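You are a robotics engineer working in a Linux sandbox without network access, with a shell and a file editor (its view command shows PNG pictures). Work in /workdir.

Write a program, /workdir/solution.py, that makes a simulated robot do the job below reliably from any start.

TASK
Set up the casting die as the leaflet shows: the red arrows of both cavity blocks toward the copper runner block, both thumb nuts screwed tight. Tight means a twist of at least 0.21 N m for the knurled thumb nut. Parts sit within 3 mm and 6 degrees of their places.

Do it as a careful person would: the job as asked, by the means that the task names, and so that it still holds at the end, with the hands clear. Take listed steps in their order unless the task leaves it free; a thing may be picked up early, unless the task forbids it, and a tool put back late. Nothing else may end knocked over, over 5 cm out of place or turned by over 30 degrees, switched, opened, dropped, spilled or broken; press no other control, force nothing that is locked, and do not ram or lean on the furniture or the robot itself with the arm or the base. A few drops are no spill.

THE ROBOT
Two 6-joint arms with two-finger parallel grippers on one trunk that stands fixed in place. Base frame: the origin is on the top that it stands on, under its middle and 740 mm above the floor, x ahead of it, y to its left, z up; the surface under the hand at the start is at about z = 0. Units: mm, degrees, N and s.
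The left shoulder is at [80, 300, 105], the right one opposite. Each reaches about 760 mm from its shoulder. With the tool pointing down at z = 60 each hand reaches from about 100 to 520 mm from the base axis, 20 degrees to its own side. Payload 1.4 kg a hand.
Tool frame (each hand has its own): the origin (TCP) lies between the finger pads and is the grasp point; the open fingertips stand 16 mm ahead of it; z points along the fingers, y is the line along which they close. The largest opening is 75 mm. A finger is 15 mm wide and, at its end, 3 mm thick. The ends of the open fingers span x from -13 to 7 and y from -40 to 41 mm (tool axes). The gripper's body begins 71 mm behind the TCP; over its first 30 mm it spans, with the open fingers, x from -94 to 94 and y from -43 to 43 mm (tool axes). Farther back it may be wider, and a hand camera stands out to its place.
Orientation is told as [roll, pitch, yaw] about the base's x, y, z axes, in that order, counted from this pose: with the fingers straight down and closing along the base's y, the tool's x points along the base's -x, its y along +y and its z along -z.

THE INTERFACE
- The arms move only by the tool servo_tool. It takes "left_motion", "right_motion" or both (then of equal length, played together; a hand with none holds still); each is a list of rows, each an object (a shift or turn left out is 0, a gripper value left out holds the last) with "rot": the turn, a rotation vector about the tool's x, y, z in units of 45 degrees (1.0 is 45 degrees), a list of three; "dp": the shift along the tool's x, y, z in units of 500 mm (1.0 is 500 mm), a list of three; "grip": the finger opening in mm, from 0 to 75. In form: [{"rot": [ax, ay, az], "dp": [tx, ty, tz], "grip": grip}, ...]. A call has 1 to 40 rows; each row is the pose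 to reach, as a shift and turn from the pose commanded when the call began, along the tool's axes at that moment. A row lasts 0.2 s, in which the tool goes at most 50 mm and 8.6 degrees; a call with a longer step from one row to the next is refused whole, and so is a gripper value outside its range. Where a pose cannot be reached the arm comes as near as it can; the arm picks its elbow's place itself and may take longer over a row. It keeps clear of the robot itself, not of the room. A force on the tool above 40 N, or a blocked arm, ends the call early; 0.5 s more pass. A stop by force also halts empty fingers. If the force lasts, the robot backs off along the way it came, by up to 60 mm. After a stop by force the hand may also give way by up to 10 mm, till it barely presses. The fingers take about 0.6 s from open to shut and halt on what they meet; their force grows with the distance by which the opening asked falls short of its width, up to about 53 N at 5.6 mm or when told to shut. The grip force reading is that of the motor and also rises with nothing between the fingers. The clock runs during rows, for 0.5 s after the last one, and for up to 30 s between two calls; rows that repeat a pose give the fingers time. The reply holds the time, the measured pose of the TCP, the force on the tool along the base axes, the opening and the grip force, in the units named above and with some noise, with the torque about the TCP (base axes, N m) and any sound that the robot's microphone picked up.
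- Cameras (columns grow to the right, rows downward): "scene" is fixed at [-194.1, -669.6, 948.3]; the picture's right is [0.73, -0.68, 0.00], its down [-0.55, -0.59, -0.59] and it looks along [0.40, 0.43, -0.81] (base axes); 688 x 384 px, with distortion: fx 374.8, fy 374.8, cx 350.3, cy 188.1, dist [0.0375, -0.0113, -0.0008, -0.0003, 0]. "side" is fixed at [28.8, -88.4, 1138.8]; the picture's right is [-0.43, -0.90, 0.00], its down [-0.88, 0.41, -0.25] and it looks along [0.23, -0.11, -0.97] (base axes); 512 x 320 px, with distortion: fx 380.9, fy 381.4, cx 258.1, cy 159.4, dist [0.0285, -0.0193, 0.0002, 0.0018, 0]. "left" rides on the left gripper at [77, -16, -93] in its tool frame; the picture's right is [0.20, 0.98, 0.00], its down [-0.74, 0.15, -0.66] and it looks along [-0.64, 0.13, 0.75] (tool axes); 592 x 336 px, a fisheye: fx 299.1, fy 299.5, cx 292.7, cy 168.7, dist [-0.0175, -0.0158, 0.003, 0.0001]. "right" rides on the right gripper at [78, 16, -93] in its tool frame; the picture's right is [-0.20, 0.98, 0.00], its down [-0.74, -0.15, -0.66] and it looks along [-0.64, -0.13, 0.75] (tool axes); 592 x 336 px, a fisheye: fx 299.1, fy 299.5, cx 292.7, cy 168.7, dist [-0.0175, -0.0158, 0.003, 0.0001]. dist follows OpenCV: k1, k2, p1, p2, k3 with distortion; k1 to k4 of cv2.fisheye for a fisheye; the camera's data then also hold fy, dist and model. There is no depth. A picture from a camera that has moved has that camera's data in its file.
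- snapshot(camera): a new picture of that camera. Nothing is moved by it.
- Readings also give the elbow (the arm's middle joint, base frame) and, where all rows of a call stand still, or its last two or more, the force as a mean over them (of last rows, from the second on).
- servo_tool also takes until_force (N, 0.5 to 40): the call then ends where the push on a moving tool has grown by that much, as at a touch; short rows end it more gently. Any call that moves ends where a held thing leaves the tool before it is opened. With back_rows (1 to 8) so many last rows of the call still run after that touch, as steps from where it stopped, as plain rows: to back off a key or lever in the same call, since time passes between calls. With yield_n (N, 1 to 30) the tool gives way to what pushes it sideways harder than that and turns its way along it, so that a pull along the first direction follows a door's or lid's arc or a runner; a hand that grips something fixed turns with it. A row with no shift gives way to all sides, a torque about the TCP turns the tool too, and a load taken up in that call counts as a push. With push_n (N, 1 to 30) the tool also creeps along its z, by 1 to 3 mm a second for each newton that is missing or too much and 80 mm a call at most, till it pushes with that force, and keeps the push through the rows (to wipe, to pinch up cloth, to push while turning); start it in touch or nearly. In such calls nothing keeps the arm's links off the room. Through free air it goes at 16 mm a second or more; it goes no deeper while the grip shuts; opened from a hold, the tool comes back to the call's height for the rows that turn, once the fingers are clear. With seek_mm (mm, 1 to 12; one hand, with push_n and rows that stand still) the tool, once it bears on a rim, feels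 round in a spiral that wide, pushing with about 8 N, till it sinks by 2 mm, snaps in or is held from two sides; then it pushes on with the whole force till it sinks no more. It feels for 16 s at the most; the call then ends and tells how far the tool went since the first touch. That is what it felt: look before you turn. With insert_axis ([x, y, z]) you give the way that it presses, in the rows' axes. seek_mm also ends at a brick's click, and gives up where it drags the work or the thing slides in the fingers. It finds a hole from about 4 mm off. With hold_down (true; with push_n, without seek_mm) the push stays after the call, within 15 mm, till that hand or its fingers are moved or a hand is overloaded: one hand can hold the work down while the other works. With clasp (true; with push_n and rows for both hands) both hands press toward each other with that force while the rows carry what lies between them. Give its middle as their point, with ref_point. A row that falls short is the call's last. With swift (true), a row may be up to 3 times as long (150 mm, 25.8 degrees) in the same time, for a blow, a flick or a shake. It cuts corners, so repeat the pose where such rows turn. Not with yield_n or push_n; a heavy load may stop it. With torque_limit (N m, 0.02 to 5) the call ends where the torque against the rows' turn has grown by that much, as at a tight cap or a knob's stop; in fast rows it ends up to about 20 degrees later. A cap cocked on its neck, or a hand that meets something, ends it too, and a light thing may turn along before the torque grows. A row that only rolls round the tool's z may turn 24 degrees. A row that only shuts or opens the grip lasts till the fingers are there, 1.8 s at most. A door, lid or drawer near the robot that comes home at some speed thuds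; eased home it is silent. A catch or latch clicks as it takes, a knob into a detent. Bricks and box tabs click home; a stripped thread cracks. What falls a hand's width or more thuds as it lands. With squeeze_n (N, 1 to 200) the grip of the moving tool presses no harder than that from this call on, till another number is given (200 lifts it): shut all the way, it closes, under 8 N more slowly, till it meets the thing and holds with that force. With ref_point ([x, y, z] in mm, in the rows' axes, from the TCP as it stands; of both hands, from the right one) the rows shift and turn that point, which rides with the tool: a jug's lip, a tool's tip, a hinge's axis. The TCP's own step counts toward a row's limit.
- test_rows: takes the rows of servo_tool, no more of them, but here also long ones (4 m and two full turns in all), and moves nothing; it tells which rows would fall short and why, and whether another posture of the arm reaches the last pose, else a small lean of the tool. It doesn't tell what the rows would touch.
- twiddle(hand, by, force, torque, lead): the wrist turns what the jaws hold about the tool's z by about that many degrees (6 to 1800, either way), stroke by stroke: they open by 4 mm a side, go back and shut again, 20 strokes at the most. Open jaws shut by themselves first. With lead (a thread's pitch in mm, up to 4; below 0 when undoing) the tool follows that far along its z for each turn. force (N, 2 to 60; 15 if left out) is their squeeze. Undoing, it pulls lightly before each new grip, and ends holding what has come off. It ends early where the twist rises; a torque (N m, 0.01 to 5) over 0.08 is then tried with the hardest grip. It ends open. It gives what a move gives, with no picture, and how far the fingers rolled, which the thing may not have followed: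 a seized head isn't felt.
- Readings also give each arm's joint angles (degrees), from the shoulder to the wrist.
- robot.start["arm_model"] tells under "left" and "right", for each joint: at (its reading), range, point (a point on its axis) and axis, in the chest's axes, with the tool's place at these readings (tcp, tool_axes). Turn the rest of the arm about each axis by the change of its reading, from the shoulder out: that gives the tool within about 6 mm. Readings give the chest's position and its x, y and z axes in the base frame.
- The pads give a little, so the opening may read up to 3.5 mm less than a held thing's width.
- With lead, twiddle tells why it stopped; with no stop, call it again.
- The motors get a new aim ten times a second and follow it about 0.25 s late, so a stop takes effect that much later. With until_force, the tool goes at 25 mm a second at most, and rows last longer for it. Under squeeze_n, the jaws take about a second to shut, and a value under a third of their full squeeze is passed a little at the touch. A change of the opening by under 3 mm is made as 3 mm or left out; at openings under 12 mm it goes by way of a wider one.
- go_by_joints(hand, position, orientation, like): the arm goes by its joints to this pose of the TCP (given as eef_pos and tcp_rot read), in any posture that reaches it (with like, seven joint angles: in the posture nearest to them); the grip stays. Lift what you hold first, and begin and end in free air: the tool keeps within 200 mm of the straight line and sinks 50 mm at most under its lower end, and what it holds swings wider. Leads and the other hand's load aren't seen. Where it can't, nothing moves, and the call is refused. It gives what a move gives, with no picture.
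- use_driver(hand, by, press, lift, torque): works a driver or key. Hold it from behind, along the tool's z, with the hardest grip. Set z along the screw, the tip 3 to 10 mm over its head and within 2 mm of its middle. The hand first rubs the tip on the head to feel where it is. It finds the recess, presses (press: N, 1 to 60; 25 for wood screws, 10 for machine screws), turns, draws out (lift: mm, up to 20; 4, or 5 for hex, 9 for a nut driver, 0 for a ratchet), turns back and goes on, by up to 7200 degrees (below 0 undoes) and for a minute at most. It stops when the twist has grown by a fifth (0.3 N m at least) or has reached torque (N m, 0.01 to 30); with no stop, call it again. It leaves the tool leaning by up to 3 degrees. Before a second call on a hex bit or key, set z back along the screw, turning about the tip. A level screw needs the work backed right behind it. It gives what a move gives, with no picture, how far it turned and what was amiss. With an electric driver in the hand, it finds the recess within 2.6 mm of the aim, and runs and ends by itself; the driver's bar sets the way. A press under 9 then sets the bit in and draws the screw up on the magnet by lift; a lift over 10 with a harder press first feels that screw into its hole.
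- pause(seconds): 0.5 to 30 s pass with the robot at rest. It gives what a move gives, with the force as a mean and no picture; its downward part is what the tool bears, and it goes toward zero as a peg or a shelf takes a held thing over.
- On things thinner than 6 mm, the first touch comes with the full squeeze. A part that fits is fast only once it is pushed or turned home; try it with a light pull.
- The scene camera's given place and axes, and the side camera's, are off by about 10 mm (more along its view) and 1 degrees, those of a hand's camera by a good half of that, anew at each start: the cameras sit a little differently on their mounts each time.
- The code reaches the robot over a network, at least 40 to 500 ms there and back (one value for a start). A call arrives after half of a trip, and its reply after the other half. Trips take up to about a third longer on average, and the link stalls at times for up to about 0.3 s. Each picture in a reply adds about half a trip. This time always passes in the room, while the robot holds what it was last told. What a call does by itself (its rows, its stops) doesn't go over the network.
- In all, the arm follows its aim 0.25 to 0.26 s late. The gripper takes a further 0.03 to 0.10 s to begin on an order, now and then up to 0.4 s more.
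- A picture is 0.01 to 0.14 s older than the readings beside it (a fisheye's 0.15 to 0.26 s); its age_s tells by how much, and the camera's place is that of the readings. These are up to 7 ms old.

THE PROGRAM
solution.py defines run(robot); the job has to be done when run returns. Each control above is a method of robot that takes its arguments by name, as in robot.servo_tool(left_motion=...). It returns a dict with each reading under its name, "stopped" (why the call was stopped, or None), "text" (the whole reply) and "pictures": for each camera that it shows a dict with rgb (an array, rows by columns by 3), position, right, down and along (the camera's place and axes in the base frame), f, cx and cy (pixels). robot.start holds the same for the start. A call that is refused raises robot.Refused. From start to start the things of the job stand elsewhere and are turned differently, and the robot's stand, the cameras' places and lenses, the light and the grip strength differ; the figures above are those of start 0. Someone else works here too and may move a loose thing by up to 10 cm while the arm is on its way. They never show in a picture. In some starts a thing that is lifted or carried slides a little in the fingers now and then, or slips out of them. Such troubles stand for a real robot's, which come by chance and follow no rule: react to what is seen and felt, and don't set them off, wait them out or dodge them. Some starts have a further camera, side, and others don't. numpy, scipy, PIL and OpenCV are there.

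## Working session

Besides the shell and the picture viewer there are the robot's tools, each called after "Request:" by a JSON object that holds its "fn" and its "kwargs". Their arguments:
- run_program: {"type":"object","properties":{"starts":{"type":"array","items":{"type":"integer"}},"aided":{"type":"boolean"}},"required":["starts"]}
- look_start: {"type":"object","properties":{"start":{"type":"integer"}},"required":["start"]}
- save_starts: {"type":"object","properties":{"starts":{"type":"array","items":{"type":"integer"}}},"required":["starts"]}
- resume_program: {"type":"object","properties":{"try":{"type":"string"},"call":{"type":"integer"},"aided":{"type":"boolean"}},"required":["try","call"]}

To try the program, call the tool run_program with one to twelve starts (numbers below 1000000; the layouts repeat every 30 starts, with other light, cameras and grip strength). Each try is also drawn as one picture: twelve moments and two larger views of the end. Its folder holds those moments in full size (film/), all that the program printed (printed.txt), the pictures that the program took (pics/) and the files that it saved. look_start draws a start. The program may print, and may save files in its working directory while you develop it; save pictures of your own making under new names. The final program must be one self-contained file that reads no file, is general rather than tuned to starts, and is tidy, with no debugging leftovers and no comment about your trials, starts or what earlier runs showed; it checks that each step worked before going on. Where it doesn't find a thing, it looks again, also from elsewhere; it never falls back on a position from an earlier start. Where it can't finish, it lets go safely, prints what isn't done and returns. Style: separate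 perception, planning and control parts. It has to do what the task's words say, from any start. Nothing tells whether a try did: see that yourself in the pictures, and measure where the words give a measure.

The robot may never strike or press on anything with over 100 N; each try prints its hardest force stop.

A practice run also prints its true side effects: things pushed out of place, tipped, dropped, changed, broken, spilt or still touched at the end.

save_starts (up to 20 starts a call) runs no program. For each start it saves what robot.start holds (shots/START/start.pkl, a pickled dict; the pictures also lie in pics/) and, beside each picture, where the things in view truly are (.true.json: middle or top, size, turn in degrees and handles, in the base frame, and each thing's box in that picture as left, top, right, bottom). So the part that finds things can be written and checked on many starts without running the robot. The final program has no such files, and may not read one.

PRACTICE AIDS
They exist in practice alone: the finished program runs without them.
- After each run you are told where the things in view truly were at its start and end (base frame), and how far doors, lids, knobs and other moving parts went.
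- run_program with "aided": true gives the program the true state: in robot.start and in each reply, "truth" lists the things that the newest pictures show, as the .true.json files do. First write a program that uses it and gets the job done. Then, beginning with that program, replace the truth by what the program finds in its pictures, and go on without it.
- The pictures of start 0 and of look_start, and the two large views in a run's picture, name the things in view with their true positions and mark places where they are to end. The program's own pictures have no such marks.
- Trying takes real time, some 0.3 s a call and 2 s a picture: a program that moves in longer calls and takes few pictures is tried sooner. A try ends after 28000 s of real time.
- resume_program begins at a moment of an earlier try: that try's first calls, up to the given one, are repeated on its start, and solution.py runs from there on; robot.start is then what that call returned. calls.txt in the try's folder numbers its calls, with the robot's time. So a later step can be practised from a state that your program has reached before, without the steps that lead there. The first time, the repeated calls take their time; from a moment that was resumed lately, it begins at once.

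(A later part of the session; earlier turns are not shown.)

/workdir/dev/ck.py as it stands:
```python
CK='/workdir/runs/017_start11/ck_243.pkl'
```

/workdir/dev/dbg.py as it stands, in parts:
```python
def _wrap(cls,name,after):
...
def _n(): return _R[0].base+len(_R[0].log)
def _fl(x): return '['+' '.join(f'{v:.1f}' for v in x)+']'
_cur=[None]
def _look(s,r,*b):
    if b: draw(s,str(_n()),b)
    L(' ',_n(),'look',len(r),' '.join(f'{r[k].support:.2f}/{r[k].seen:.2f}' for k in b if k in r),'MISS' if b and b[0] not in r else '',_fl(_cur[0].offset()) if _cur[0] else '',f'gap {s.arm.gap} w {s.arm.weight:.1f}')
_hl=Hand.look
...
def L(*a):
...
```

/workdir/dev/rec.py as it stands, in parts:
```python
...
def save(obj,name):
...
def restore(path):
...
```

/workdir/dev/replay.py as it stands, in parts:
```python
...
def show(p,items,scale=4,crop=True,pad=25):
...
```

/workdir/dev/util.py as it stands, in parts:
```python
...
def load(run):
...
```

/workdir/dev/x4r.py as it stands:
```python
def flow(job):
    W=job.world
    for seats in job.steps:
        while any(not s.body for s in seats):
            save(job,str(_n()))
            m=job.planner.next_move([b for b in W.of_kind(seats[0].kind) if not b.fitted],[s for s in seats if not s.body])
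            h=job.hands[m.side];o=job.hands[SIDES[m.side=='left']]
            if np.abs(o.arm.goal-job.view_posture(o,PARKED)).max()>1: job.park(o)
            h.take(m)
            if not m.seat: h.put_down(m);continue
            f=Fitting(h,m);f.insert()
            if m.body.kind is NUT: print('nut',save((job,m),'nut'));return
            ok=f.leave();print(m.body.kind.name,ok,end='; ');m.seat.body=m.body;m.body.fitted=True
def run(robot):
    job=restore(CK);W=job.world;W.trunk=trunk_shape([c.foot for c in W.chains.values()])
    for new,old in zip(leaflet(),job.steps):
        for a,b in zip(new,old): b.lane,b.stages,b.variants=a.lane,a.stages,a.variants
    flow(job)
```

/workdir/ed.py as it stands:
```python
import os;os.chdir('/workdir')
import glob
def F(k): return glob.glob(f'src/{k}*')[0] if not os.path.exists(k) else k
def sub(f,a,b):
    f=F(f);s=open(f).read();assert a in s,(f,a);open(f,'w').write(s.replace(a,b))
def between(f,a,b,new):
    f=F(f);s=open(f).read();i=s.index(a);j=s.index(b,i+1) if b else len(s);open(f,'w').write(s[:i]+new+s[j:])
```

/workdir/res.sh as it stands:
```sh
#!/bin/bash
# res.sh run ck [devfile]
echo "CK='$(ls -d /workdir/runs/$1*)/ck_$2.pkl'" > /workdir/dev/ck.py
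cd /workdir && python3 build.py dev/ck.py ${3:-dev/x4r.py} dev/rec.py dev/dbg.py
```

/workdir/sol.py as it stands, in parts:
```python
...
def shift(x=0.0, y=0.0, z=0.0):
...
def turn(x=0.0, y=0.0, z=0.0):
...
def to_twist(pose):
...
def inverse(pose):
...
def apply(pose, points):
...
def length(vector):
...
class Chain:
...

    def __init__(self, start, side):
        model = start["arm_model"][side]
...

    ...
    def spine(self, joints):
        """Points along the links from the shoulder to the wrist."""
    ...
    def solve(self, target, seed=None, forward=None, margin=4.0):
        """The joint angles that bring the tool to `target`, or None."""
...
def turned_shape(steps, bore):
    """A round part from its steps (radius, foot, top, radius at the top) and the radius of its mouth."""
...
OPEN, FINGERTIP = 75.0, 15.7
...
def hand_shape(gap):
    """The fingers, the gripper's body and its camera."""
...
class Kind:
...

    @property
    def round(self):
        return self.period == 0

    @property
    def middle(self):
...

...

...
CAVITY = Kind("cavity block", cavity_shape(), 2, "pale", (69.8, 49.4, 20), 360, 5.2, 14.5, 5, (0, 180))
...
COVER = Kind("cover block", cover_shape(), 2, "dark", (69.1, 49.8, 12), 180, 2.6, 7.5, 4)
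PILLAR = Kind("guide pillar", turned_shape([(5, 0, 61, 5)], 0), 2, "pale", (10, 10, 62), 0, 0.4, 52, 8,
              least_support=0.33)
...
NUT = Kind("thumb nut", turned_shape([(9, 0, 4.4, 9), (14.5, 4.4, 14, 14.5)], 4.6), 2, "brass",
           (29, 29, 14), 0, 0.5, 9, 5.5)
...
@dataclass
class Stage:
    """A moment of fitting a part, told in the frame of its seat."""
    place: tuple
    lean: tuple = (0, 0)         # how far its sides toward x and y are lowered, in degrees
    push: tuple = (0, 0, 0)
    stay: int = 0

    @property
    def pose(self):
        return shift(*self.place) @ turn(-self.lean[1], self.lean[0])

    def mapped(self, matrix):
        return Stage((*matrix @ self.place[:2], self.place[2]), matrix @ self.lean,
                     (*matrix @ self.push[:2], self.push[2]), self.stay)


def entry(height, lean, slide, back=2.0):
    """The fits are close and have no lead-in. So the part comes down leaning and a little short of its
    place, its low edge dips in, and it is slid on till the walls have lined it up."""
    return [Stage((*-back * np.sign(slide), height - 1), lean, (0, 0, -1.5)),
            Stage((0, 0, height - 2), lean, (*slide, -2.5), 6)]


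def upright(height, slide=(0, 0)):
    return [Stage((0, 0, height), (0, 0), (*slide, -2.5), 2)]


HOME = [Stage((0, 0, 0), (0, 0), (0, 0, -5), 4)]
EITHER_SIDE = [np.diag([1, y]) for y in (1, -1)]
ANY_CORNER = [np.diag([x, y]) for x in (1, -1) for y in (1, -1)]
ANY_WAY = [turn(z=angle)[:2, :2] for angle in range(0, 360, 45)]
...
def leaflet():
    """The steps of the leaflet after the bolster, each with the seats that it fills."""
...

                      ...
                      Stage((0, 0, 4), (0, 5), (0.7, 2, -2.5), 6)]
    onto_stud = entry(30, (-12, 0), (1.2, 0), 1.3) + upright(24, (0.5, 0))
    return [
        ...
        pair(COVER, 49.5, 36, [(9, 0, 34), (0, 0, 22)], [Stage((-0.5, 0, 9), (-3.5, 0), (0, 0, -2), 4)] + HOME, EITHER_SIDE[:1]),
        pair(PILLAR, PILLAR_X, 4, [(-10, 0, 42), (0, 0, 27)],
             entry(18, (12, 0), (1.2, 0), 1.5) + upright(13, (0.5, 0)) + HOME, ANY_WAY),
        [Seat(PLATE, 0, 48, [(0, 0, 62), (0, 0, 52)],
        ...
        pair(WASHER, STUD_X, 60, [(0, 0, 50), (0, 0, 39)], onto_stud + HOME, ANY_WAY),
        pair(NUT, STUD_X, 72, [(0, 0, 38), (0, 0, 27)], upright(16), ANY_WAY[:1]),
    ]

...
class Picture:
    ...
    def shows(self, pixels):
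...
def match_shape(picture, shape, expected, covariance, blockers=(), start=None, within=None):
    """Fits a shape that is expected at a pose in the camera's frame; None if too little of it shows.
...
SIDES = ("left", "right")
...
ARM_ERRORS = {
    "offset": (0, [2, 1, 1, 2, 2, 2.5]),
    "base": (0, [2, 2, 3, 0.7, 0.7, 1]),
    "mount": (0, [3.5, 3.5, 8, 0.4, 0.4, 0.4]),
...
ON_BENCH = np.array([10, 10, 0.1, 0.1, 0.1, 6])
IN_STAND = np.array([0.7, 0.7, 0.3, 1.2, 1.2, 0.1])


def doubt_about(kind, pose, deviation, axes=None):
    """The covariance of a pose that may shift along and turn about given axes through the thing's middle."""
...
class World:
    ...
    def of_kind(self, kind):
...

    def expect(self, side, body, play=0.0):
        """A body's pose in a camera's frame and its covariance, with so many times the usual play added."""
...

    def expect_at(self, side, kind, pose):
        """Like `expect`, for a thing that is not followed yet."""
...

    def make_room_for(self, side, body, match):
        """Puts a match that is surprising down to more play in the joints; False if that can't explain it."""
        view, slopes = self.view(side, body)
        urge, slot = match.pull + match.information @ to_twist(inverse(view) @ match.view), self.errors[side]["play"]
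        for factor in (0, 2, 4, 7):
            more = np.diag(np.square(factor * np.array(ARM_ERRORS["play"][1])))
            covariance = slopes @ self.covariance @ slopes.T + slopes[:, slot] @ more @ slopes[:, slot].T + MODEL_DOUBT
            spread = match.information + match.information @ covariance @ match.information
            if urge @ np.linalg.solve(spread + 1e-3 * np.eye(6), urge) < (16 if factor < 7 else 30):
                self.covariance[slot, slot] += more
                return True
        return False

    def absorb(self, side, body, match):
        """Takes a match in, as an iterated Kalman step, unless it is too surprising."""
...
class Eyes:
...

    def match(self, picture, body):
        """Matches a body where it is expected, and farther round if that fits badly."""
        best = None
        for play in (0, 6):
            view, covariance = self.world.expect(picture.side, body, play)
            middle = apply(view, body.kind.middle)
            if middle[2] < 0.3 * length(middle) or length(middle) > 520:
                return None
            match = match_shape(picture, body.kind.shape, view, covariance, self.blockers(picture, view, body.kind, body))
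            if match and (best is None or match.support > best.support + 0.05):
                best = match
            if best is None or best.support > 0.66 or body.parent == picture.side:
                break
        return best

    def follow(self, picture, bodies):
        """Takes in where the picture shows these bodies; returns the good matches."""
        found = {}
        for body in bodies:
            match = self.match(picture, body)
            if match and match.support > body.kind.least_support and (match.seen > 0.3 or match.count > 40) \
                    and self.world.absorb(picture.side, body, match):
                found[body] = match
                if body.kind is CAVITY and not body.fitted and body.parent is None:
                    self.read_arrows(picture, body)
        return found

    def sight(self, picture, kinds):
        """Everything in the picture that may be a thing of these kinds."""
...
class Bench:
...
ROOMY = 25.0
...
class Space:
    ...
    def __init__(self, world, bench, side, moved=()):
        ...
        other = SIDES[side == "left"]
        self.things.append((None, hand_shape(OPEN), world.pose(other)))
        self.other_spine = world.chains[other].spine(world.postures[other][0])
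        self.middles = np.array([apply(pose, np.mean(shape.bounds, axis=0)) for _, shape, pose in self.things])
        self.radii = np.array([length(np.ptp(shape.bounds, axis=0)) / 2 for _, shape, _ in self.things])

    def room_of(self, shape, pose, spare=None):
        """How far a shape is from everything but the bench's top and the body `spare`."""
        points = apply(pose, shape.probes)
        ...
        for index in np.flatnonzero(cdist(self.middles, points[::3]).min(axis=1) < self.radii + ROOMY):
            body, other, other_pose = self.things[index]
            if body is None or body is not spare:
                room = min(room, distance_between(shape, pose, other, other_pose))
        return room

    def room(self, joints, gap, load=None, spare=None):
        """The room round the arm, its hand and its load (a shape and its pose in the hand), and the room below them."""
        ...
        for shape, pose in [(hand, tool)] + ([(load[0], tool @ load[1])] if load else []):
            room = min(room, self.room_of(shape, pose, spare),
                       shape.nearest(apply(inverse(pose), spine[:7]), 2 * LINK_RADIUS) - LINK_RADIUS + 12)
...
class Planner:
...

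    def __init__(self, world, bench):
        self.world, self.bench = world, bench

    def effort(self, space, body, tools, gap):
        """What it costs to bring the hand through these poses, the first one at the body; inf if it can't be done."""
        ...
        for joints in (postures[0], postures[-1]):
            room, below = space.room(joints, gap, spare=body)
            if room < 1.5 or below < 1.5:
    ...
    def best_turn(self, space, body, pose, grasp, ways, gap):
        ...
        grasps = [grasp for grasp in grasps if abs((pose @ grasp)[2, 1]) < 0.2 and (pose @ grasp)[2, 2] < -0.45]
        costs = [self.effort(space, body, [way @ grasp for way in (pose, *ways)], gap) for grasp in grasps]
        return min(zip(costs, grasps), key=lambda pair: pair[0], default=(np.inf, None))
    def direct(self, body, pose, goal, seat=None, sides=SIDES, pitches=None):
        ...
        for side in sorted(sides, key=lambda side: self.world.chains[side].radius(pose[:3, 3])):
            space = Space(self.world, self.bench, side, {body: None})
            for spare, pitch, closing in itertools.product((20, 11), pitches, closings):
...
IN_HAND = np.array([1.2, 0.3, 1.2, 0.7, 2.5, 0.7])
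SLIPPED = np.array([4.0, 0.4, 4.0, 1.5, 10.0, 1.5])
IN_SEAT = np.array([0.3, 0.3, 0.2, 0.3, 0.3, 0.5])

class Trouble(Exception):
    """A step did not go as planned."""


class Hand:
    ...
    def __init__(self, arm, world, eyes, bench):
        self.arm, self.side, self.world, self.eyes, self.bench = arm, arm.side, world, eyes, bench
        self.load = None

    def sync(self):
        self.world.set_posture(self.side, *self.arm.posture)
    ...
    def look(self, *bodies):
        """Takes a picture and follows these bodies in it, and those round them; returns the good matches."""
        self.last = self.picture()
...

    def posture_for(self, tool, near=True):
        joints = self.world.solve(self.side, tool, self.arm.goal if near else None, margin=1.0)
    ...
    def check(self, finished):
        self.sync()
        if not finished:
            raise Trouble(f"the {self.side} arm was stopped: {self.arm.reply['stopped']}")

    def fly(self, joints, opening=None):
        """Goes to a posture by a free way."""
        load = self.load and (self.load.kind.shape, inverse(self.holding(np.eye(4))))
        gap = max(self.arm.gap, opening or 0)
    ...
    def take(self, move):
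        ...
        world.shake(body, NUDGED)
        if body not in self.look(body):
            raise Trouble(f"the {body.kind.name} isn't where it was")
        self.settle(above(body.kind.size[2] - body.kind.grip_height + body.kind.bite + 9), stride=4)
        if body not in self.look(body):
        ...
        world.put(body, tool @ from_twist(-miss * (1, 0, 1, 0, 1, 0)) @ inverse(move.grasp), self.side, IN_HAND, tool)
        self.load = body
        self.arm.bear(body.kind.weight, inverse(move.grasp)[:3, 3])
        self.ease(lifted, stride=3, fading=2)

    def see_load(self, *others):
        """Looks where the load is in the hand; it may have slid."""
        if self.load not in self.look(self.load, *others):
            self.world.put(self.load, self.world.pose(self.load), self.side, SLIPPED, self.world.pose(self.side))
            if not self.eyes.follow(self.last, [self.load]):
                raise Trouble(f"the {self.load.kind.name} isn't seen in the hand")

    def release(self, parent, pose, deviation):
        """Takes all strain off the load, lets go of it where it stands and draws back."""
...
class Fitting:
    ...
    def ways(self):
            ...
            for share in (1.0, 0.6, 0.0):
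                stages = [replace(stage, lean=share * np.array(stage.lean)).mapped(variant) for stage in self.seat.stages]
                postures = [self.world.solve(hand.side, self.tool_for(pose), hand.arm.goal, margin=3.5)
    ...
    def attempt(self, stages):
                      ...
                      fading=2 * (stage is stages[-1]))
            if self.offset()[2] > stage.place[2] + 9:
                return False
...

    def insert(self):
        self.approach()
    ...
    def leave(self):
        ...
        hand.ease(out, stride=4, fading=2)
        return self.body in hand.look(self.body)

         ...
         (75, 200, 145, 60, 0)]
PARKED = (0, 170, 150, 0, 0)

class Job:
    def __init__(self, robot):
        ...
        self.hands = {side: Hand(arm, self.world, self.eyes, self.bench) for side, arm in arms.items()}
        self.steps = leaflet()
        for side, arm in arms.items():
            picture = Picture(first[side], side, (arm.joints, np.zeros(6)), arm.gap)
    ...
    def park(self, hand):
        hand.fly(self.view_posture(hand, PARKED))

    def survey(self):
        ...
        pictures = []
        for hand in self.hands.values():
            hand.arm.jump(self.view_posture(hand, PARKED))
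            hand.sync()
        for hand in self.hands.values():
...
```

```bash
cd /workdir && python3 - <<'E'
from ed import *
# ---- filter: one notion of leeway
sub('34','''IN_STAND = np''','''SLID = np.array([4.0, 0.4, 4.0, 1.5, 10.0, 1.5])
IN_STAND = np''')
between('34','    def expect(self','    def expect_at','''    def leeway(self, side, body):
        """What may put a body well off where a camera expects it: it slid in the hand, or the joints played."""
        more = np.zeros_like(self.covariance)
        if body.parent == side and body.kind:
            more[body.slot, body.slot] = doubt_about(body.kind, self.pose(body), SLID, self.pose(side))
        else:
            slot = self.errors[side]["play"]
            more[slot, slot] = np.diag(np.square(ARM_ERRORS["play"][1])) * 49
        return more

    def expect(self, side, body, leeway=0.0):
        """A body's pose in a camera's frame and its covariance, with a share of the leeway."""
        view, slopes = self.view(side, body)
        return view, slopes @ (self.covariance + leeway ** 2 * self.leeway(side, body)) @ slopes.T

''')
between('34','    def make_room_for','    def absorb','''    def make_room_for(self, side, body, match):
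        """Allows as much of the leeway as a match needs; False if even all of it can't explain the match."""
        for share in (0, 0.3, 0.6, 1):
            view, covariance = self.expect(side, body, share)
            urge = match.pull + match.information @ to_twist(inverse(view) @ match.view)
            spread = match.information + match.information @ (covariance + MODEL_DOUBT) @ match.information
            if urge @ np.linalg.solve(spread + 1e-3 * np.eye(6), urge) < (16 if share < 1 else 30):
                self.covariance += share ** 2 * self.leeway(side, body)
                return True
        return False

''')
between('38','    def match(self','    def sight','''    def match(self, picture, body):
        """Matches a body where it is expected, and farther round if that fits badly; None if it hardly shows."""
        best = None
        for leeway in (0, 0.9):
            view, covariance = self.world.expect(picture.side, body, leeway)
            middle = apply(view, body.kind.middle)
            if middle[2] < 0.3 * length(middle) or length(middle) > 520:
                return None
            match = match_shape(picture, body.kind.shape, view, covariance, self.blockers(picture, view, body.kind, body))
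            if match and (match.seen > 0.3 or match.count > 40) and (not best or match.support > best.support + 0.08):
                best = match
            if not best or best.support > 0.66:
                break
        return best

    def follow(self, picture, bodies):
        """Takes in where the picture shows these bodies. Returns whether it does, for each that it ought to show."""
        shown = {}
        for body in bodies:
            match = self.match(picture, body)
            if match:
                shown[body] = match.support > body.kind.least_support and self.world.absorb(picture.side, body, match)
                if shown[body] and body.kind is CAVITY and not body.fitted and body.parent is None:
                    self.read_arrows(picture, body)
        return shown

''')
sub('62','SLIPPED = np.array([4.0, 0.4, 4.0, 1.5, 10.0, 1.5])\n','')
sub('62','and those round them; returns the good matches.','and those round them.')
sub('62','''        if body not in self.look(body):
            raise Trouble(f"the {body.kind.name} isn't where it was")
''','''        self.make_sure_of(body)
''')
sub('62','''    def posture_for''','''    def make_sure_of(self, body):
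        if not self.look(body).get(body):
            raise Trouble(f"the {body.kind.name} isn't where it was", body)

    def posture_for''')
sub('62','''    """A step did not go as planned."""
''','''    """A step did not go as planned; `lost` is a body whose place is no longer known."""

    def __init__(self, message, lost=None):
        super().__init__(message)
        self.lost = lost
''')
between('62','    def see_load','    def release','''    def see_load(self, *others):
        """Looks where the load is in the hand; it may have slid."""
        if not self.look(self.load, *others).get(self.load, True):
            raise Trouble(f"the {self.load.kind.name} isn't seen in the hand")

''')
sub('62','''        self.sync()
        if not finished:
''','''        self.sync()
        if self.load and self.arm.gap < self.held_gap - 4:
            body, self.load = self.load, None
            self.arm.bear(0.0)
            raise Trouble(f"the {body.kind.name} slipped out of the hand", body)
        if not finished:
''')
sub('62','''        self.load = body
''','''        self.load, self.held_gap = body, self.arm.gap
''')
sub('62','''        self.load = None

''','''        self.load, self.held_gap = None, 0.0

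''')
# ---- stages
between('26','class Stage','EITHER_SIDE','''class Stage:
    """A moment of fitting a part, told in the frame of its seat."""
    place: tuple
    lean: tuple = (0, 0)         # how far its sides toward x and y are lowered, in degrees
    push: tuple = (0, 0, 0)
    stay: int = 0
    ceiling: float = np.inf      # a part that is still higher than this afterwards is caught on something

    @property
    def pose(self):
        return shift(*self.place) @ turn(-self.lean[1], self.lean[0])

    def mapped(self, matrix, lean_share):
        return replace(self, place=(*matrix @ self.place[:2], self.place[2]), lean=lean_share * matrix @ self.lean,
                       push=(*matrix @ self.push[:2], self.push[2]))


def entry(height, lean, slide, back=2.0):
    """The fits are close and have no lead-in. So the part comes down leaning and a little short of its
    place, its low edge dips in, and it is slid on till the walls have lined it up."""
    return [Stage((*-back * np.sign(slide), height - 3.5), lean, stay=1),
            Stage((0, 0, height - 2), lean, (*slide, -2.5), 6)]


def upright(height, slide=(0, 0)):
    return [Stage((0, 0, height), (0, 0), (*slide, -2.5), 2, height + 3.5)]


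HOME = [Stage((0, 0, 0), (0, 0), (0, 0, -5), 4)]
''')
sub('26','entry(18, (12, 0), (1.2, 0), 1.5) + upright(13, (0.5, 0))','entry(18, (12, 0), (1.0, 0), 2.5) + upright(12, (0.5, 0))')
sub('26','entry(30, (-12, 0), (1.2, 0), 1.3)','entry(30, (-12, 0), (1.0, 0), 2.0)')
sub('26','upright(16), ANY_WAY[:1])','entry(18, (-10, 0), (1.0, 0), 2.0) + upright(14), ANY_WAY)')
sub('64','[replace(stage, lean=share * np.array(stage.lean)).mapped(variant) for','[stage.mapped(variant, share) for')
sub('64','self.offset()[2] > stage.place[2] + 9','self.offset()[2] > stage.ceiling')
sub('64','return self.body in hand.look(self.body)','return hand.look(self.body).get(self.body, True)')
# ---- the idle arm
between('50','    def __init__','        self.middles','''    def __init__(self, world, bench, side, without=None, parked=None):
        """The body `without` is left out; with `parked`, the other arm is taken to be in its posture there."""
        self.world, self.bench, self.side, self.chain = world, bench, side, world.chains[side]
        self.things = [(body, body.kind.shape, world.pose(body))
                       for body in world.bodies if body.parent != side and body is not without]
        other = opposite(side)
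        posture = parked[other] if parked else world.postures[other][0]
        self.things.append((None, hand_shape(OPEN), world.true_forward(other, posture)[0]))
        self.other_spine = world.chains[other].spine(posture)
''')
sub('50','def room_of(self, shape, pose, spare=None):','def room_of(self, shape, pose):')
sub('50',"everything but the bench's top and the body `spare`.","everything but the bench's top.")
sub('50','''            body, other, other_pose = self.things[index]
            if body is None or body is not spare:
                room = min(room, distance_between(shape, pose, other, other_pose))
''','''            room = min(room, distance_between(shape, pose, *self.things[index]))
''')
sub('50','[(body, body.kind.shape, world.pose(body))','[(body.kind.shape, world.pose(body))')
sub('50','(None, hand_shape(OPEN),','(hand_shape(OPEN),')
sub('50','for _, shape, pose in self.things','for shape, pose in self.things')
sub('50','for _, shape, _ in self.things','for shape, _ in self.things')
sub('50','load=None, spare=None','load=None');sub('50','self.room_of(shape, pose, spare)','self.room_of(shape, pose)')
sub('52','space.room(joints, gap, spare=body)','space.room(joints, gap)')
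sub('52','def effort(self, space, body, tools, gap)','def effort(self, space, tools, gap)');sub('52','self.effort(space, body, [','self.effort(space, [')
sub('52','Space(self.world, self.bench, side, {body: None})','Space(self.world, self.bench, side, body, self.parked)')
sub('52','''    def __init__(self, world, bench):
        self.world, self.bench = world, bench
''','''    def __init__(self, world, bench, parked):
        self.world, self.bench, self.parked = world, bench, parked
''')
sub('34','''def doubt_about''','''def opposite(side):
    return SIDES[side == "left"]


def doubt_about''')
sub('70','''    @property
    def planner(self):
        return Planner(self.world, self.bench)

''','')
sub('70','''        self.steps = leaflet()
''','''        self.parked = {side: self.view_posture(hand, PARKED[-1]) for side, hand in self.hands.items()}
        self.planner = Planner(self.world, self.bench, self.parked)
        self.steps = leaflet()
''')
sub('70','PARKED = (0, 170, 150, 0, 0)','PARKED = [(bearing, 170, 150, 0, 0) for bearing in (45, 30, 15, 0)]')
sub('70','''        hand.fly(self.view_posture(hand, PARKED))
''','''        if np.abs(hand.arm.goal - self.parked[hand.side]).max() > 1:
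            hand.fly(self.parked[hand.side])

    def choose_parking(self):
        """Has each arm wait as far outward as the walls allow."""
        for side, hand in self.hands.items():
            for view in PARKED:
                self.parked[side] = self.view_posture(hand, view)
                if Space(self.world, self.bench, side).room(self.parked[side], OPEN)[0] >= ROOMY:
                    break
''')
sub('70','hand.arm.jump(self.view_posture(hand, PARKED))','hand.arm.jump(self.parked[hand.side])')
sub('70','''        for hand in self.hands.values():
            hand.sync()''','''        for hand in self.hands.values():
            hand.sync()
        self.choose_parking()''')
between('dev/dbg.py',"    L(' ',_n(),'look'",'_hl=',"""    L(' ',_n(),'look',sum(r.values()),'/',len(r),' '.join(_ms.get(k,'-') for k in b),'MISS' if b and not r.get(b[0]) else '',_fl(_cur[0].offset()) if _cur[0] else '',f'gap {s.arm.gap} w {s.arm.weight:.1f}')
_ms={}
def _m(s,r,p,b): _ms[b]=f'{r.support:.2f}/{r.seen:.2f}' if r else '-'
_wrap(Eyes,'match',_m)
""")
open('dev/x4r.py','w').write('''def flow(job):
    W=job.world
    for seats in job.steps:
        while any(not s.body for s in seats):
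            save(job,str(_n()))
            m=job.planner.next_move([b for b in W.of_kind(seats[0].kind) if not b.fitted],[s for s in seats if not s.body])
            h=job.hands[m.side];job.park(job.hands[opposite(m.side)])
            h.take(m)
            if not m.seat: h.put_down(m);continue
            f=Fitting(h,m);f.insert()
            if m.body.kind is NUT: print('nut',save((job,m),'nut'));return
            ok=f.leave();print(m.body.kind.name,ok,end='; ');m.seat.body=m.body;m.body.fitted=True
def fresh(job):
    for new,old in zip(leaflet(),job.steps):
        for a,b in zip(new,old): b.lane,b.stages,b.variants=a.lane,a.stages,a.variants
    if not hasattr(job,'parked'): job.parked={};job.choose_parking();job.planner=Planner(job.world,job.bench,job.parked)
    return job
def run(robot):
    flow(fresh(restore(CK)))
''')
E
ls runs/018*/ck_[0-9]*; ./res.sh 018 283
```

```text
runs/018_start11/ck_243.pkl
runs/018_start11/ck_260.pkl
runs/018_start11/ck_283.pkl
runs/018_start11/ck_299.pkl
```

Request:
{"fn": "resume_program", "kwargs": {"try": "018_start11", "call": 283}}

```text
start 11: the program ran to its end; ended at 1124 s after 137 calls; force stops 0; side effects: sd pillar1 is still touched; picture: runs/019_start11/film.png
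truly, at the start (base frame, mm): copper runner block middle [394.0, 216.0, 19.0], turned -165.0 degrees; cavity block middle [513.0, 321.0, 10.0], turned 63.0 degrees; slot core middle [213.0, 81.0, 10.0], turned 76.0 degrees; cover block middle [298.0, 317.0, 6.0], turned -167.0 degrees; thick washer middle [199.0, 268.0, 6.0], turned -87.0 degrees; cavity block middle [142.0, -114.0, 10.0], turned 67.0 degrees; slot core middle [410.0, -153.0, 10.0], turned 27.0 degrees; cover block middle [134.0, 30.0, 6.0], turned -8.0 degrees; thick washer middle [467.0, -192.0, 6.0], turned 60.0 degrees; guide pillar middle [257.0, -279.0, 35.0], turned -104.0 degrees; guide pillar middle [306.0, -291.0, 35.0], turned -104.0 degrees; clamp plate middle [415.0, 38.0, 6.0], turned -79.0 degrees; sprue bush middle [444.0, -438.0, 12.0], turned -47.0 degrees; pouring cone middle [176.0, -270.0, 18.0], turned 146.0 degrees; knurled thumb nut middle [386.0, 336.0, 7.0], turned 93.0 degrees; knurled thumb nut middle [295.0, -451.0, 7.0], turned -10.0 degrees
truly, at the end (base frame, mm): copper runner block middle [285.0, 40.0, 29.0], turned -90.0 degrees; cavity block middle [285.0, 89.0, 26.0], turned -90.0 degrees; slot core middle [284.0, -9.0, 38.0], turned 90.0 degrees; cover block middle [284.0, 90.0, 42.0], turned 90.0 degrees; thick washer middle [199.0, 268.0, 6.0], turned -87.0 degrees; cavity block middle [285.0, -9.0, 26.0], turned 90.0 degrees; slot core middle [284.0, 89.0, 38.0], turned 90.0 degrees; cover block middle [284.0, -9.0, 42.0], turned -90.0 degrees; thick washer middle [467.0, -192.0, 6.0], turned 60.0 degrees; guide pillar middle [285.0, -80.0, 37.0], turned -149.0 degrees; guide pillar middle [285.0, 160.0, 37.0], turned 8.0 degrees; clamp plate middle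 [415.0, 38.0, 6.0], turned -79.0 degrees; sprue bush middle [444.0, -438.0, 12.0], turned -47.0 degrees; pouring cone middle [176.0, -270.0, 18.0], turned 146.0 degrees; knurled thumb nut middle [386.0, 336.0, 7.0], turned 93.0 degrees; knurled thumb nut middle [295.0, -451.0, 7.0], turned -10.0 degrees
guide pillar True; Traceback (most recent call last):
  File "solution.py", line 2067, in run
    try: _run(r)
         ~~~~^^^
  File "solution.py", line 2022, in run
    flow(fresh(restore(CK)))
    ~~~~^^^^^^^^^^^^^^^^^^^^
  File "solution.py", line 2013, in flow
    f=Fitting(h,m);f.insert()
                   ~~~~~~~~^^
  File "solution.py", line 1917, in insert
    raise Trouble(f"the {self.body.kind.name} doesn't go in")
<run_path>.Trouble: the guide pillar doesn't go in
cpu 11 calls 420
```

```bash
cd /workdir && cat runs/019*/trace.txt | cut -c1-90 | sed 's/gap.*//' | head -90
```

```text
284 TAKE guide pillar right pitch 0 cost 5.1 seat [237.4 -282.6 4.0]
  286 look 4 / 4 0.73/0.69   
  288 look 4 / 4 0.66/0.69   
  290 look 4 / 4 0.54/0.69   
  294 look 5 / 5 0.69/0.52 0.72/0.21  [-9.4 -5.6 43.9 -1.3 1.0 -0.1] 
  299 look 5 / 5 0.58/0.52 0.65/0.24  [3.0 -1.6 28.4 -8.8 -8.5 0.1] 
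  301 look 5 / 5 0.61/0.50 0.66/0.24  [2.9 -1.8 27.7 -8.8 -8.2 0.0] 
    302 stage [2.1 -1.8 18.1 -8.8 -8.8 0.1] [-1.1 -0.8 -1.3]
    303 stage [-1.2 1.1 13.6 -8.4 -8.2 -0.1] [0.1 -0.5 -0.3]
    304 stage [-2.0 1.0 8.4 0.5 0.6 -0.4] [0.9 1.1 0.2]
    305 stage [-2.0 -0.3 1.8 -0.0 0.1 -0.3] [-0.3 0.3 4.8]
  306 look 4 / 4 - 0.67/0.19 MISS [-1.2 -0.1 1.8 -0.1 0.1 -0.1] 
  attempt False [-8.5 8.5]
  310 look 3 / 4 0.63/0.50 0.49/0.26  [1.8 -0.1 26.5 -0.0 -11.8 0.0] 
    311 stage [3.3 -1.3 17.8 -0.5 -12.5 0.0] [-1.0 -0.7 0.1]
    312 stage [-2.1 0.0 13.5 0.1 -11.7 -0.6] [-1.2 0.5 -2.2]
    313 stage [-2.4 0.8 8.6 0.3 0.3 0.3] [-2.1 -0.3 -2.7]
    314 stage [-1.7 0.1 1.9 -0.2 0.0 -0.2] [-0.6 -0.4 3.9]
  315 look 4 / 4 - 0.69/0.19 MISS [-1.2 -0.1 1.9 -0.3 -0.0 -0.1] 
  attempt False [-12.0 0.0]
  319 look 5 / 5 0.75/0.45 0.62/0.20  [1.1 2.3 27.3 8.3 -8.3 -0.1] 
    320 stage [1.5 1.4 17.7 8.0 -8.9 0.3] [-1.4 -0.7 -0.6]
    321 stage [-2.1 -0.5 13.6 8.3 -8.1 -0.3] [-1.3 0.9 0.0]
    322 stage [-1.5 -0.2 6.9 0.5 0.8 -0.5] [0.6 2.2 -1.1]
    323 stage [-0.8 0.8 1.6 -0.1 0.1 -0.0] [-0.8 -0.9 2.9]
  324 look 4 / 4 - 0.68/0.19 MISS [-1.3 -0.2 1.8 -0.1 0.1 -0.2] 
  attempt False [-8.5 -8.5]
  328 look 4 / 4 - 0.70/0.21 MISS [1.1 2.9 27.6 11.7 -0.2 0.2] 
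    329 stage [0.4 3.2 17.5 12.2 0.1 -0.1] [-0.2 -0.1 0.4]
    330 stage [-2.1 -1.3 14.0 11.8 0.4 0.1] [-2.6 -1.6 0.0]
    331 stage [-1.5 -1.1 7.1 0.6 0.6 -0.5] [1.0 1.8 0.2]
    332 stage [-1.3 0.4 1.4 0.0 0.1 0.2] [-1.6 -2.0 4.5]
  333 look 4 / 4 - 0.68/0.19 MISS [-1.4 -0.3 1.6 -0.1 0.1 -0.1] 
  attempt True [-0.0 -12.0]
  337 look 4 / 4 0.73/0.53  [-0.1 0.2 0.0 -0.1 -0.0 -0.0] 
337 TAKE guide pillar right pitch 20 cost 8.2 seat [286.0 -295.4 3.7]
  339 look 2 / 2 0.76/0.68   
  341 look 2 / 2 0.67/0.68   
  343 look 4 / 4 0.66/0.68   
  347 look 3 / 3 0.71/0.59 0.66/0.18  [-6.7 -3.2 37.3 0.1 -1.6 0.3] 
  352 look 4 / 4 0.74/0.36 0.66/0.19  [3.3 3.7 20.4 11.2 -3.9 -0.3] 
  354 look 4 / 4 0.66/0.46 0.71/0.19  [0.3 1.1 21.5 11.7 -0.7 0.2] 
  356 look 4 / 4 0.67/0.46 0.72/0.19  [0.1 1.6 22.7 11.7 -0.6 0.0] 
    357 stage [-0.8 2.5 18.9 12.2 0.4 0.2] [0.4 2.4 1.9]
    358 stage [-2.0 -3.1 15.3 11.5 0.4 0.6] [1.8 0.1 -0.3]
    359 stage [-1.1 -1.5 11.7 0.1 0.4 0.3] [-0.1 -0.3 -0.8]
    360 stage [-0.6 -0.8 2.5 0.1 0.3 0.4] [-2.1 -3.6 2.4]
  361 look 4 / 4 - 0.79/0.16 MISS [-1.2 -0.1 3.2 0.2 0.5 0.4] 
  attempt False [-0.0 -12.0]
  364 look 3 / 3 - 0.67/0.18 MISS [1.8 4.8 33.5 5.4 -4.4 -0.3] 
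  366 look 3 / 3 - 0.70/0.18 MISS [1.7 2.9 30.2 5.4 -4.8 -0.2] 
  368 look 3 / 3 - 0.67/0.18 MISS [1.8 1.5 29.0 5.2 -4.9 0.0] 
    369 stage [0.9 1.9 19.5 5.3 -4.6 0.0] [0.0 -0.2 0.3]
    370 stage [-2.4 -1.7 15.1 4.9 -4.7 0.4] [1.5 1.6 1.9]
    371 stage [-1.6 -1.4 3.3 -0.1 -0.5 0.7] [0.5 0.1 -0.3]
    372 stage [-0.7 -1.0 1.9 0.1 0.3 0.4] [-3.5 -5.2 1.9]
  373 look 4 / 4 - 0.79/0.16 MISS [-1.4 -0.0 2.9 0.3 0.5 0.4] 
  attempt False [-5.1 -5.1]
  376 look 4 / 4 0.76/0.32 0.70/0.17  [-2.2 -3.0 36.0 -6.6 0.7 0.2] 
  378 look 4 / 4 0.72/0.32 0.67/0.17  [-2.1 -2.5 34.4 -6.8 0.7 0.2] 
  380 look 4 / 4 0.72/0.32 0.70/0.17  [-0.8 -2.8 27.2 -7.0 0.1 0.0] 
    381 stage [-1.1 -2.8 19.2 -7.1 0.8 0.3] [0.1 -0.9 0.9]
    382 stage [-0.8 2.3 13.1 -6.8 0.2 0.4] [-1.2 1.2 0.8]
    383 stage [-1.0 1.2 3.4 -0.5 -0.0 0.3] [1.7 2.5 2.2]
    384 stage [-0.6 -0.3 1.9 -0.1 0.5 0.1] [-2.9 -4.5 2.1]
  385 look 4 / 4 - 0.80/0.16 MISS [-1.6 -0.0 2.9 0.1 0.7 0.2] 
  attempt False [0.0 7.2]
  388 look 3 / 3 - 0.73/0.17 MISS [-2.1 1.4 28.7 0.0 0.2 -0.1] 
  390 look 3 / 3 - 0.75/0.17 MISS [-0.7 0.6 22.8 -0.3 -0.5 -0.3] 
  392 look 3 / 3 - 0.70/0.17 MISS [-1.2 0.8 23.1 -0.2 -0.5 -0.3] 
    393 stage [-1.7 0.4 8.2 -0.1 -0.4 0.2] [0.8 1.6 -0.2]
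    394 stage [-0.4 0.6 3.6 -0.1 -0.5 0.4] [1.5 3.6 -1.2]
    395 stage [-0.6 0.1 3.5 -0.1 -0.5 0.3] [1.6 4.8 0.7]
    396 stage [-1.1 -0.9 2.0 0.2 0.4 0.4] [0.3 -1.4 4.7]
  397 look 4 / 4 - 0.79/0.16 MISS [-1.5 0.0 2.6 0.3 0.5 0.4] 
  attempt False [0.0 0.0]
  401 look 4 / 4 0.63/0.41 0.71/0.19  [-0.3 1.3 17.9 11.4 -0.7 0.6] 
  403 look 4 / 4 0.67/0.42 0.71/0.19  [0.8 2.1 21.0 11.8 -0.6 0.0] 
  405 look 4 / 4 0.69/0.44 0.75/0.19  [0.6 1.6 21.2 11.7 -0.5 -0.1] 
    406 stage [-0.4 1.9 18.3 12.1 0.2 0.2] [-0.1 -0.1 0.6]
    407 stage [-1.9 -2.6 16.4 11.6 0.4 0.5] [2.0 3.3 1.8]
    408 stage [-1.7 -1.0 11.2 0.1 0.3 0.4] [-0.2 -0.6 0.5]
    409 stage [-1.0 -0.7 2.0 0.1 0.3 0.4] [-2.4 -3.4 1.8]
  410 look 4 / 4 - 0.80/0.16 MISS [-1.5 -0.0 2.6 0.2 0.4 0.3] 
  attempt False [-0.0 -12.0]
  413 look 3 / 3 - 0.67/0.18 MISS [2.3 2.8 33.6 5.3 -4.5 -0.2] 
  415 look 3 / 3 - 0.66/0.18 MISS [1.3 1.4 29.4 5.2 -4.8 0.0] 
    416 stage [1.9 0.7 19.2 5.1 -4.9 0.1] [-0.5 1.9 0.4]
    417 stage [-1.8 -2.8 17.9 4.7 -4.6 0.7] [1.0 -0.8 1.1]
    418 stage [-1.8 -0.7 3.4 0.0 -0.4 0.5] [0.9 0.8 0.1]
```

```bash
cd /workdir && python3 - <<'E'
from ed import *
sub('24','turned_shape([(5, 0, 61, 5)], 0)','turned_shape([(4, 0, 2, 5), (5, 2, 60, 5), (5, 60, 62, 4)], 0)')
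sub('26','''HOME = [Stage((0, 0, 0), (0, 0), (0, 0, -5), 4)]
''','''def home(ceiling=1.8):
    return [Stage((0, 0, 0), (0, 0), (0, 0, -5), 4, ceiling)]


''')
s=open(F('26')).read().replace('HOME','home()');open(F('26'),'w').write(s)
sub('26','''PILLAR_X, 4, [(-10, 0, 42), (0, 0, 27)],
             entry(18, (12, 0), (1.0, 0), 2.5) + upright(12, (0.5, 0)) + home()''','''PILLAR_X, 6, [(-10, 0, 42), (0, 0, 26)],
             entry(16, (10, 0), (1.0, 0), 2.0) + upright(10, (0.5, 0)) + home(4)''')
between('64','            if self.offset()[2] > stage.ceiling','    def insert','''            if stage is stages[-1]:
                hand.see_load(self.die)
            if self.offset()[2] > stage.ceiling:
                return False
        return length(self.offset()[:2]) < 3

''')
E
./res.sh 019 337; python3 t24.py 019:290 019:301 019:337 019:356 019:343 018:305
```

```text
019:290 guide pillar (np.float64(0.53), 0.71, 54, array([ 0.55,  0.37, -0.01,  0.  , -0.06,  0.04]), True) [0.75 0.46 0.35 0.37 0.42 1.51]
019:301 guide pillar (np.float64(0.59), 0.46, 35, array([ 0.42, -0.22, -0.28, -0.4 , -1.1 ,  0.01]), True) [0.62 0.22 1.07 0.44 0.62 0.78]
019:337 guide pillar (np.float64(0.69), 0.62, 47, array([-0.3 , -0.03,  0.07,  0.03, -0.09, -0.01]), True) [0.48 0.59 0.31 0.31 0.31 0.51]
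019:356 guide pillar (np.float64(0.72), 0.45, 35, array([-2.89,  0.31, -4.51,  0.52,  2.74,  0.03]), True) [0.69 0.16 0.7  0.33 0.84 0.75]
019:343 guide pillar (np.float64(0.68), 0.67, 52, array([-0.26, -0.02,  0.1 ,  0.02,  0.04, -0.01]), True) [0.73 0.3  0.33 0.27 0.34 1.5 ]
018:305 guide pillar (np.float64(0.58), 1.0, 77, array([ 0.72,  0.37, -0.14,  0.07, -0.1 ,  0.01]), True) [0.21 0.55 0.24 0.15 0.12 3.37]
```

Request:
{"fn": "resume_program", "kwargs": {"try": "019_start11", "call": 337}}

```text
start 11: the program ran to its end; ended at 1343 s after 157 calls; force stops 0; side effects: sd sprue is still touched; picture: runs/020_start11/film.png
truly, at the start (base frame, mm): copper runner block middle [394.0, 216.0, 19.0], turned -165.0 degrees; cavity block middle [513.0, 321.0, 10.0], turned 63.0 degrees; slot core middle [213.0, 81.0, 10.0], turned 76.0 degrees; cover block middle [298.0, 317.0, 6.0], turned -167.0 degrees; thick washer middle [199.0, 268.0, 6.0], turned -87.0 degrees; cavity block middle [142.0, -114.0, 10.0], turned 67.0 degrees; slot core middle [410.0, -153.0, 10.0], turned 27.0 degrees; cover block middle [134.0, 30.0, 6.0], turned -8.0 degrees; thick washer middle [467.0, -192.0, 6.0], turned 60.0 degrees; guide pillar middle [257.0, -279.0, 35.0], turned -104.0 degrees; guide pillar middle [306.0, -291.0, 35.0], turned -104.0 degrees; clamp plate middle [415.0, 38.0, 6.0], turned -79.0 degrees; sprue bush middle [444.0, -438.0, 12.0], turned -47.0 degrees; pouring cone middle [176.0, -270.0, 18.0], turned 146.0 degrees; knurled thumb nut middle [386.0, 336.0, 7.0], turned 93.0 degrees; knurled thumb nut middle [295.0, -451.0, 7.0], turned -10.0 degrees
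truly, at the end (base frame, mm): copper runner block middle [285.0, 40.0, 29.0], turned -90.0 degrees; cavity block middle [285.0, 89.0, 26.0], turned -90.0 degrees; cover block middle [284.0, 90.0, 42.0], turned 90.0 degrees; thick washer middle [199.0, 268.0, 6.0], turned -87.0 degrees; cavity block middle [285.0, -9.0, 26.0], turned 90.0 degrees; slot core middle [284.0, 89.0, 38.0], turned 90.0 degrees; cover block middle [284.0, -9.0, 42.0], turned -90.0 degrees; thick washer middle [467.0, -192.0, 6.0], turned 60.0 degrees; guide pillar middle [285.0, -80.0, 37.0], turned -144.0 degrees; guide pillar middle [285.0, 160.0, 37.0], turned 1.0 degrees; clamp plate middle [284.0, 39.0, 54.0], turned -90.0 degrees; pouring cone middle [283.0, 38.0, 83.0], turned -139.0 degrees; knurled thumb nut middle [386.0, 336.0, 7.0], turned 93.0 degrees; knurled thumb nut middle [295.0, -451.0, 7.0], turned -10.0 degrees; die bolster middle [285.0, 40.0, 45.0], turned -90.0 degrees; leaflet middle [609.0, 40.0, 133.0], turned -90.0 degrees
guide pillar True; clamp plate True; sprue bush True; Traceback (most recent call last):
  File "solution.py", line 2071, in run
    try: _run(r)
         ~~~~^^^
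  File "solution.py", line 2026, in run
    flow(fresh(restore(CK)))
    ~~~~^^^^^^^^^^^^^^^^^^^^
  File "solution.py", line 2017, in flow
    f=Fitting(h,m);f.insert()
                   ~~~~~~~~^^
  File "solution.py", line 1921, in insert
    raise Trouble(f"the {self.body.kind.name} doesn't go in")
<run_path>.Trouble: the pouring cone doesn't go in
cpu 16 calls 494
```

```bash
cd /workdir && cat runs/020*/trace.txt | cut -c1-100 | sed 's/gap//' | head -82 | tail -72
```

```text
    358 stage [-2.2 -2.0 0.3 -0.1 -0.3 0.6] [0.8 -0.1 -0.7]
    359 stage [-0.8 -0.9 -1.0 -0.1 0.2 0.2] [-3.0 -4.3 1.7]
  360 look 4 / 4 - 0.76/0.16 MISS [-1.6 -0.2 0.0 0.1 0.4 0.2]  8.6 w 0.3
  attempt True [-7.1 -7.1]
  364 look 4 / 4 0.69/0.33  [-0.3 -0.1 0.2 0.1 -0.2 0.0]  18.6 w 0.0
365 TAKE clamp plate left pitch 0 cost 6.8 seat [399.7 31.9 0.1]
  367 look 7 / 7 0.83/0.65    71.6 w 0.0
  369 look 5 / 5 0.75/0.67    71.6 w 0.0
  371 look 3 / 3 0.81/0.67    71.6 w 0.0
  375 look 1 / 1 0.82/0.60 -  [2.0 -2.3 63.7 0.0 0.2 -0.0]  51.9 w 5.0
  379 look 1 / 1 0.84/0.60 -  [-1.6 0.1 50.7 -8.9 0.2 0.0]  51.9 w 5.6
  381 look 1 / 1 0.86/0.60 -  [-1.7 -0.2 52.4 -9.3 0.2 0.1]  51.9 w 5.4
  383 look 1 / 1 0.85/0.60 -  [-1.6 0.1 52.6 -9.3 0.0 -0.1]  51.9 w 5.2
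    384 stage [-1.0 0.5 39.4 -9.4 0.2 -0.2] [1.0 -1.3 -4.2]
    385 stage [-0.0 -2.8 37.9 -9.6 -0.1 0.1] [-1.6 0.0 -4.4]
    386 stage [-0.3 -1.5 32.1 -0.6 -0.2 0.1] [0.3 1.1 -4.3]
    387 stage [0.2 0.6 12.0 0.3 0.1 0.1] [0.2 -0.7 -3.4]
    388 stage [-0.4 0.4 -0.0 0.2 0.2 0.1] [0.5 -1.7 -1.0]
  389 look 2 / 2 0.75/0.52 0.68/0.12  [-0.6 0.9 -0.1 0.2 0.2 -0.1]  51.9 w 5.2
  attempt True [0.0 9.0]
  393 look 2 / 2 0.79/0.58  [-0.2 0.7 -0.0 -0.0 0.1 -0.1]  61.9 w 0.0
394 TAKE sprue bush right pitch 0 cost 8.7 seat [421.6 -444.5 -0.0]
  396 look 1 / 1 0.63/1.00    47.7 w 0.0
  398 look 1 / 1 0.68/1.00    47.7 w 0.0
  400 look 1 / 1 0.60/1.00    47.7 w 0.0
  402 look 1 / 1 0.63/1.00    47.7 w 0.0
  404 look 1 / 1 0.60/1.00    47.7 w 0.0
  408 look 4 / 4 0.71/0.66 0.70/0.27  [3.9 1.0 42.9 0.1 0.9 0.3]  26.8 w 0.5
  412 look 4 / 4 0.71/0.66 0.77/0.17  [0.6 1.9 17.0 5.9 -5.1 0.1]  26.8 w 0.7
  414 look 4 / 4 0.71/0.66 0.70/0.17  [1.0 0.4 20.0 5.7 -5.4 0.1]  26.8 w 0.7
    415 stage [-0.3 0.7 6.0 6.0 -5.3 0.1] [-1.0 0.2 -1.1]
    416 stage [-1.4 0.1 5.5 6.2 -5.3 0.1] [0.1 1.4 -0.8]
    417 stage [-0.4 1.2 3.6 0.7 -0.2 0.2] [0.1 -0.4 -1.1]
    418 stage [-0.8 1.5 0.1 0.5 -0.0 -0.3] [-1.6 -2.4 1.4]
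  419 look 4 / 4 0.62/0.49 0.76/0.29  [-1.3 1.3 1.2 0.4 0.1 -0.2]  26.8 w 0.7
  attempt True [-5.7 -5.7]
  423 look 4 / 4 0.79/0.80  [-0.1 0.1 -0.0 -0.0 -0.1 -0.0]  36.7 w 0.0
423 TAKE pouring cone right pitch 30 cost 8.6 seat [156.6 -273.0 -0.0]
  425 look 2 / 2 0.77/1.00    61.8 w 0.0
  427 look 2 / 2 0.70/1.00    61.8 w 0.0
  429 look 2 / 2 0.75/1.00    61.8 w 0.0
  433 look 3 / 3 0.78/0.73 0.59/0.29  [0.1 -2.1 44.8 0.1 -1.0 -0.7]  40.3 w 0.5
  437 look 3 / 3 0.81/0.73 0.61/0.28  [-0.2 -1.4 23.9 -5.7 4.8 -0.3]  40.3 w 0.6
  439 look 3 / 3 0.81/0.73 0.62/0.28  [-0.2 -0.5 22.5 -5.8 5.4 0.1]  40.3 w 0.5
    440 stage [-1.3 -0.7 11.8 -5.7 5.5 0.2] [0.5 -2.4 -0.7]
    441 stage [0.6 2.3 5.2 -4.8 5.4 0.1] [0.9 -1.8 -0.4]
    442 stage [-0.9 1.0 3.8 0.3 0.1 0.2] [0.2 -3.4 -0.4]
    443 stage [-0.1 1.5 2.3 0.3 -0.4 -0.0] [-0.6 -2.1 3.6]
  444 look 4 / 4 0.81/0.73 0.66/0.28  [-0.4 0.9 4.0 -0.1 -0.3 0.1]  40.3 w 0.5
  attempt False [5.7 5.7]
  447 look 4 / 4 0.81/0.73 0.60/0.27  [-0.7 -1.9 17.5 -7.3 0.4 -0.1]  40.3 w 0.6
  449 look 3 / 3 0.82/0.73 0.63/0.27  [-0.2 -0.6 19.0 -7.8 0.3 0.1]  40.3 w 0.6
    450 stage [-0.1 -1.4 12.2 -8.0 -0.1 0.1] [0.0 0.1 -0.9]
    451 stage [0.5 3.8 5.4 -6.6 -0.1 0.3] [1.3 0.0 1.0]
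    452 stage [-1.6 1.9 3.8 -0.3 0.1 0.2] [-0.1 -2.1 -1.1]
    453 stage [-0.6 2.3 2.5 0.0 -0.2 -0.1] [-0.6 0.0 5.0]
  454 look 4 / 4 0.81/0.73 0.65/0.28  [-1.0 1.6 4.1 -0.3 0.1 0.1]  40.3 w 0.6
  attempt False [0.0 8.0]
  457 look 4 / 4 0.78/0.73 0.65/0.29  [1.3 -0.8 17.3 -5.1 -5.6 -0.3]  40.3 w 0.7
  459 look 4 / 4 0.78/0.73 0.66/0.29  [1.3 -0.6 20.0 -5.7 -5.6 0.0]  40.3 w 0.7
    460 stage [0.3 -2.1 11.2 -5.9 -5.8 0.3] [0.3 0.0 -1.1]
    461 stage [-1.4 2.9 5.6 -4.4 -5.3 0.4] [0.8 1.6 0.4]
    462 stage [-1.0 1.6 3.9 -0.1 0.1 -0.2] [-0.6 0.1 1.0]
    463 stage [-0.6 2.5 2.5 0.1 -0.0 0.0] [-0.3 0.5 4.8]
  464 look 4 / 4 0.81/0.73 0.65/0.28  [-1.0 1.7 4.0 -0.2 0.1 0.2]  40.3 w 0.7
  attempt False [-5.7 5.7]
  467 look 4 / 4 0.76/0.73 0.65/0.29  [1.2 0.7 20.0 -0.1 -7.7 0.0]  40.3 w 0.6
    468 stage [1.9 0.7 11.6 -0.3 -8.1 0.1] [0.7 1.9 -0.9]
    469 stage [-2.3 2.3 6.3 1.0 -7.6 -0.1] [0.9 2.4 1.5]
    470 stage [-0.7 2.8 4.1 0.8 -0.3 -0.3] [-0.6 -1.5 -0.2]
    471 stage [-0.6 2.3 2.8 0.6 -0.5 -0.0] [-0.2 -2.3 3.8]
  472 look 4 / 4 0.81/0.73 0.65/0.28  [-0.9 1.9 3.6 0.4 -0.5 -0.0]  40.3 w 0.6
```

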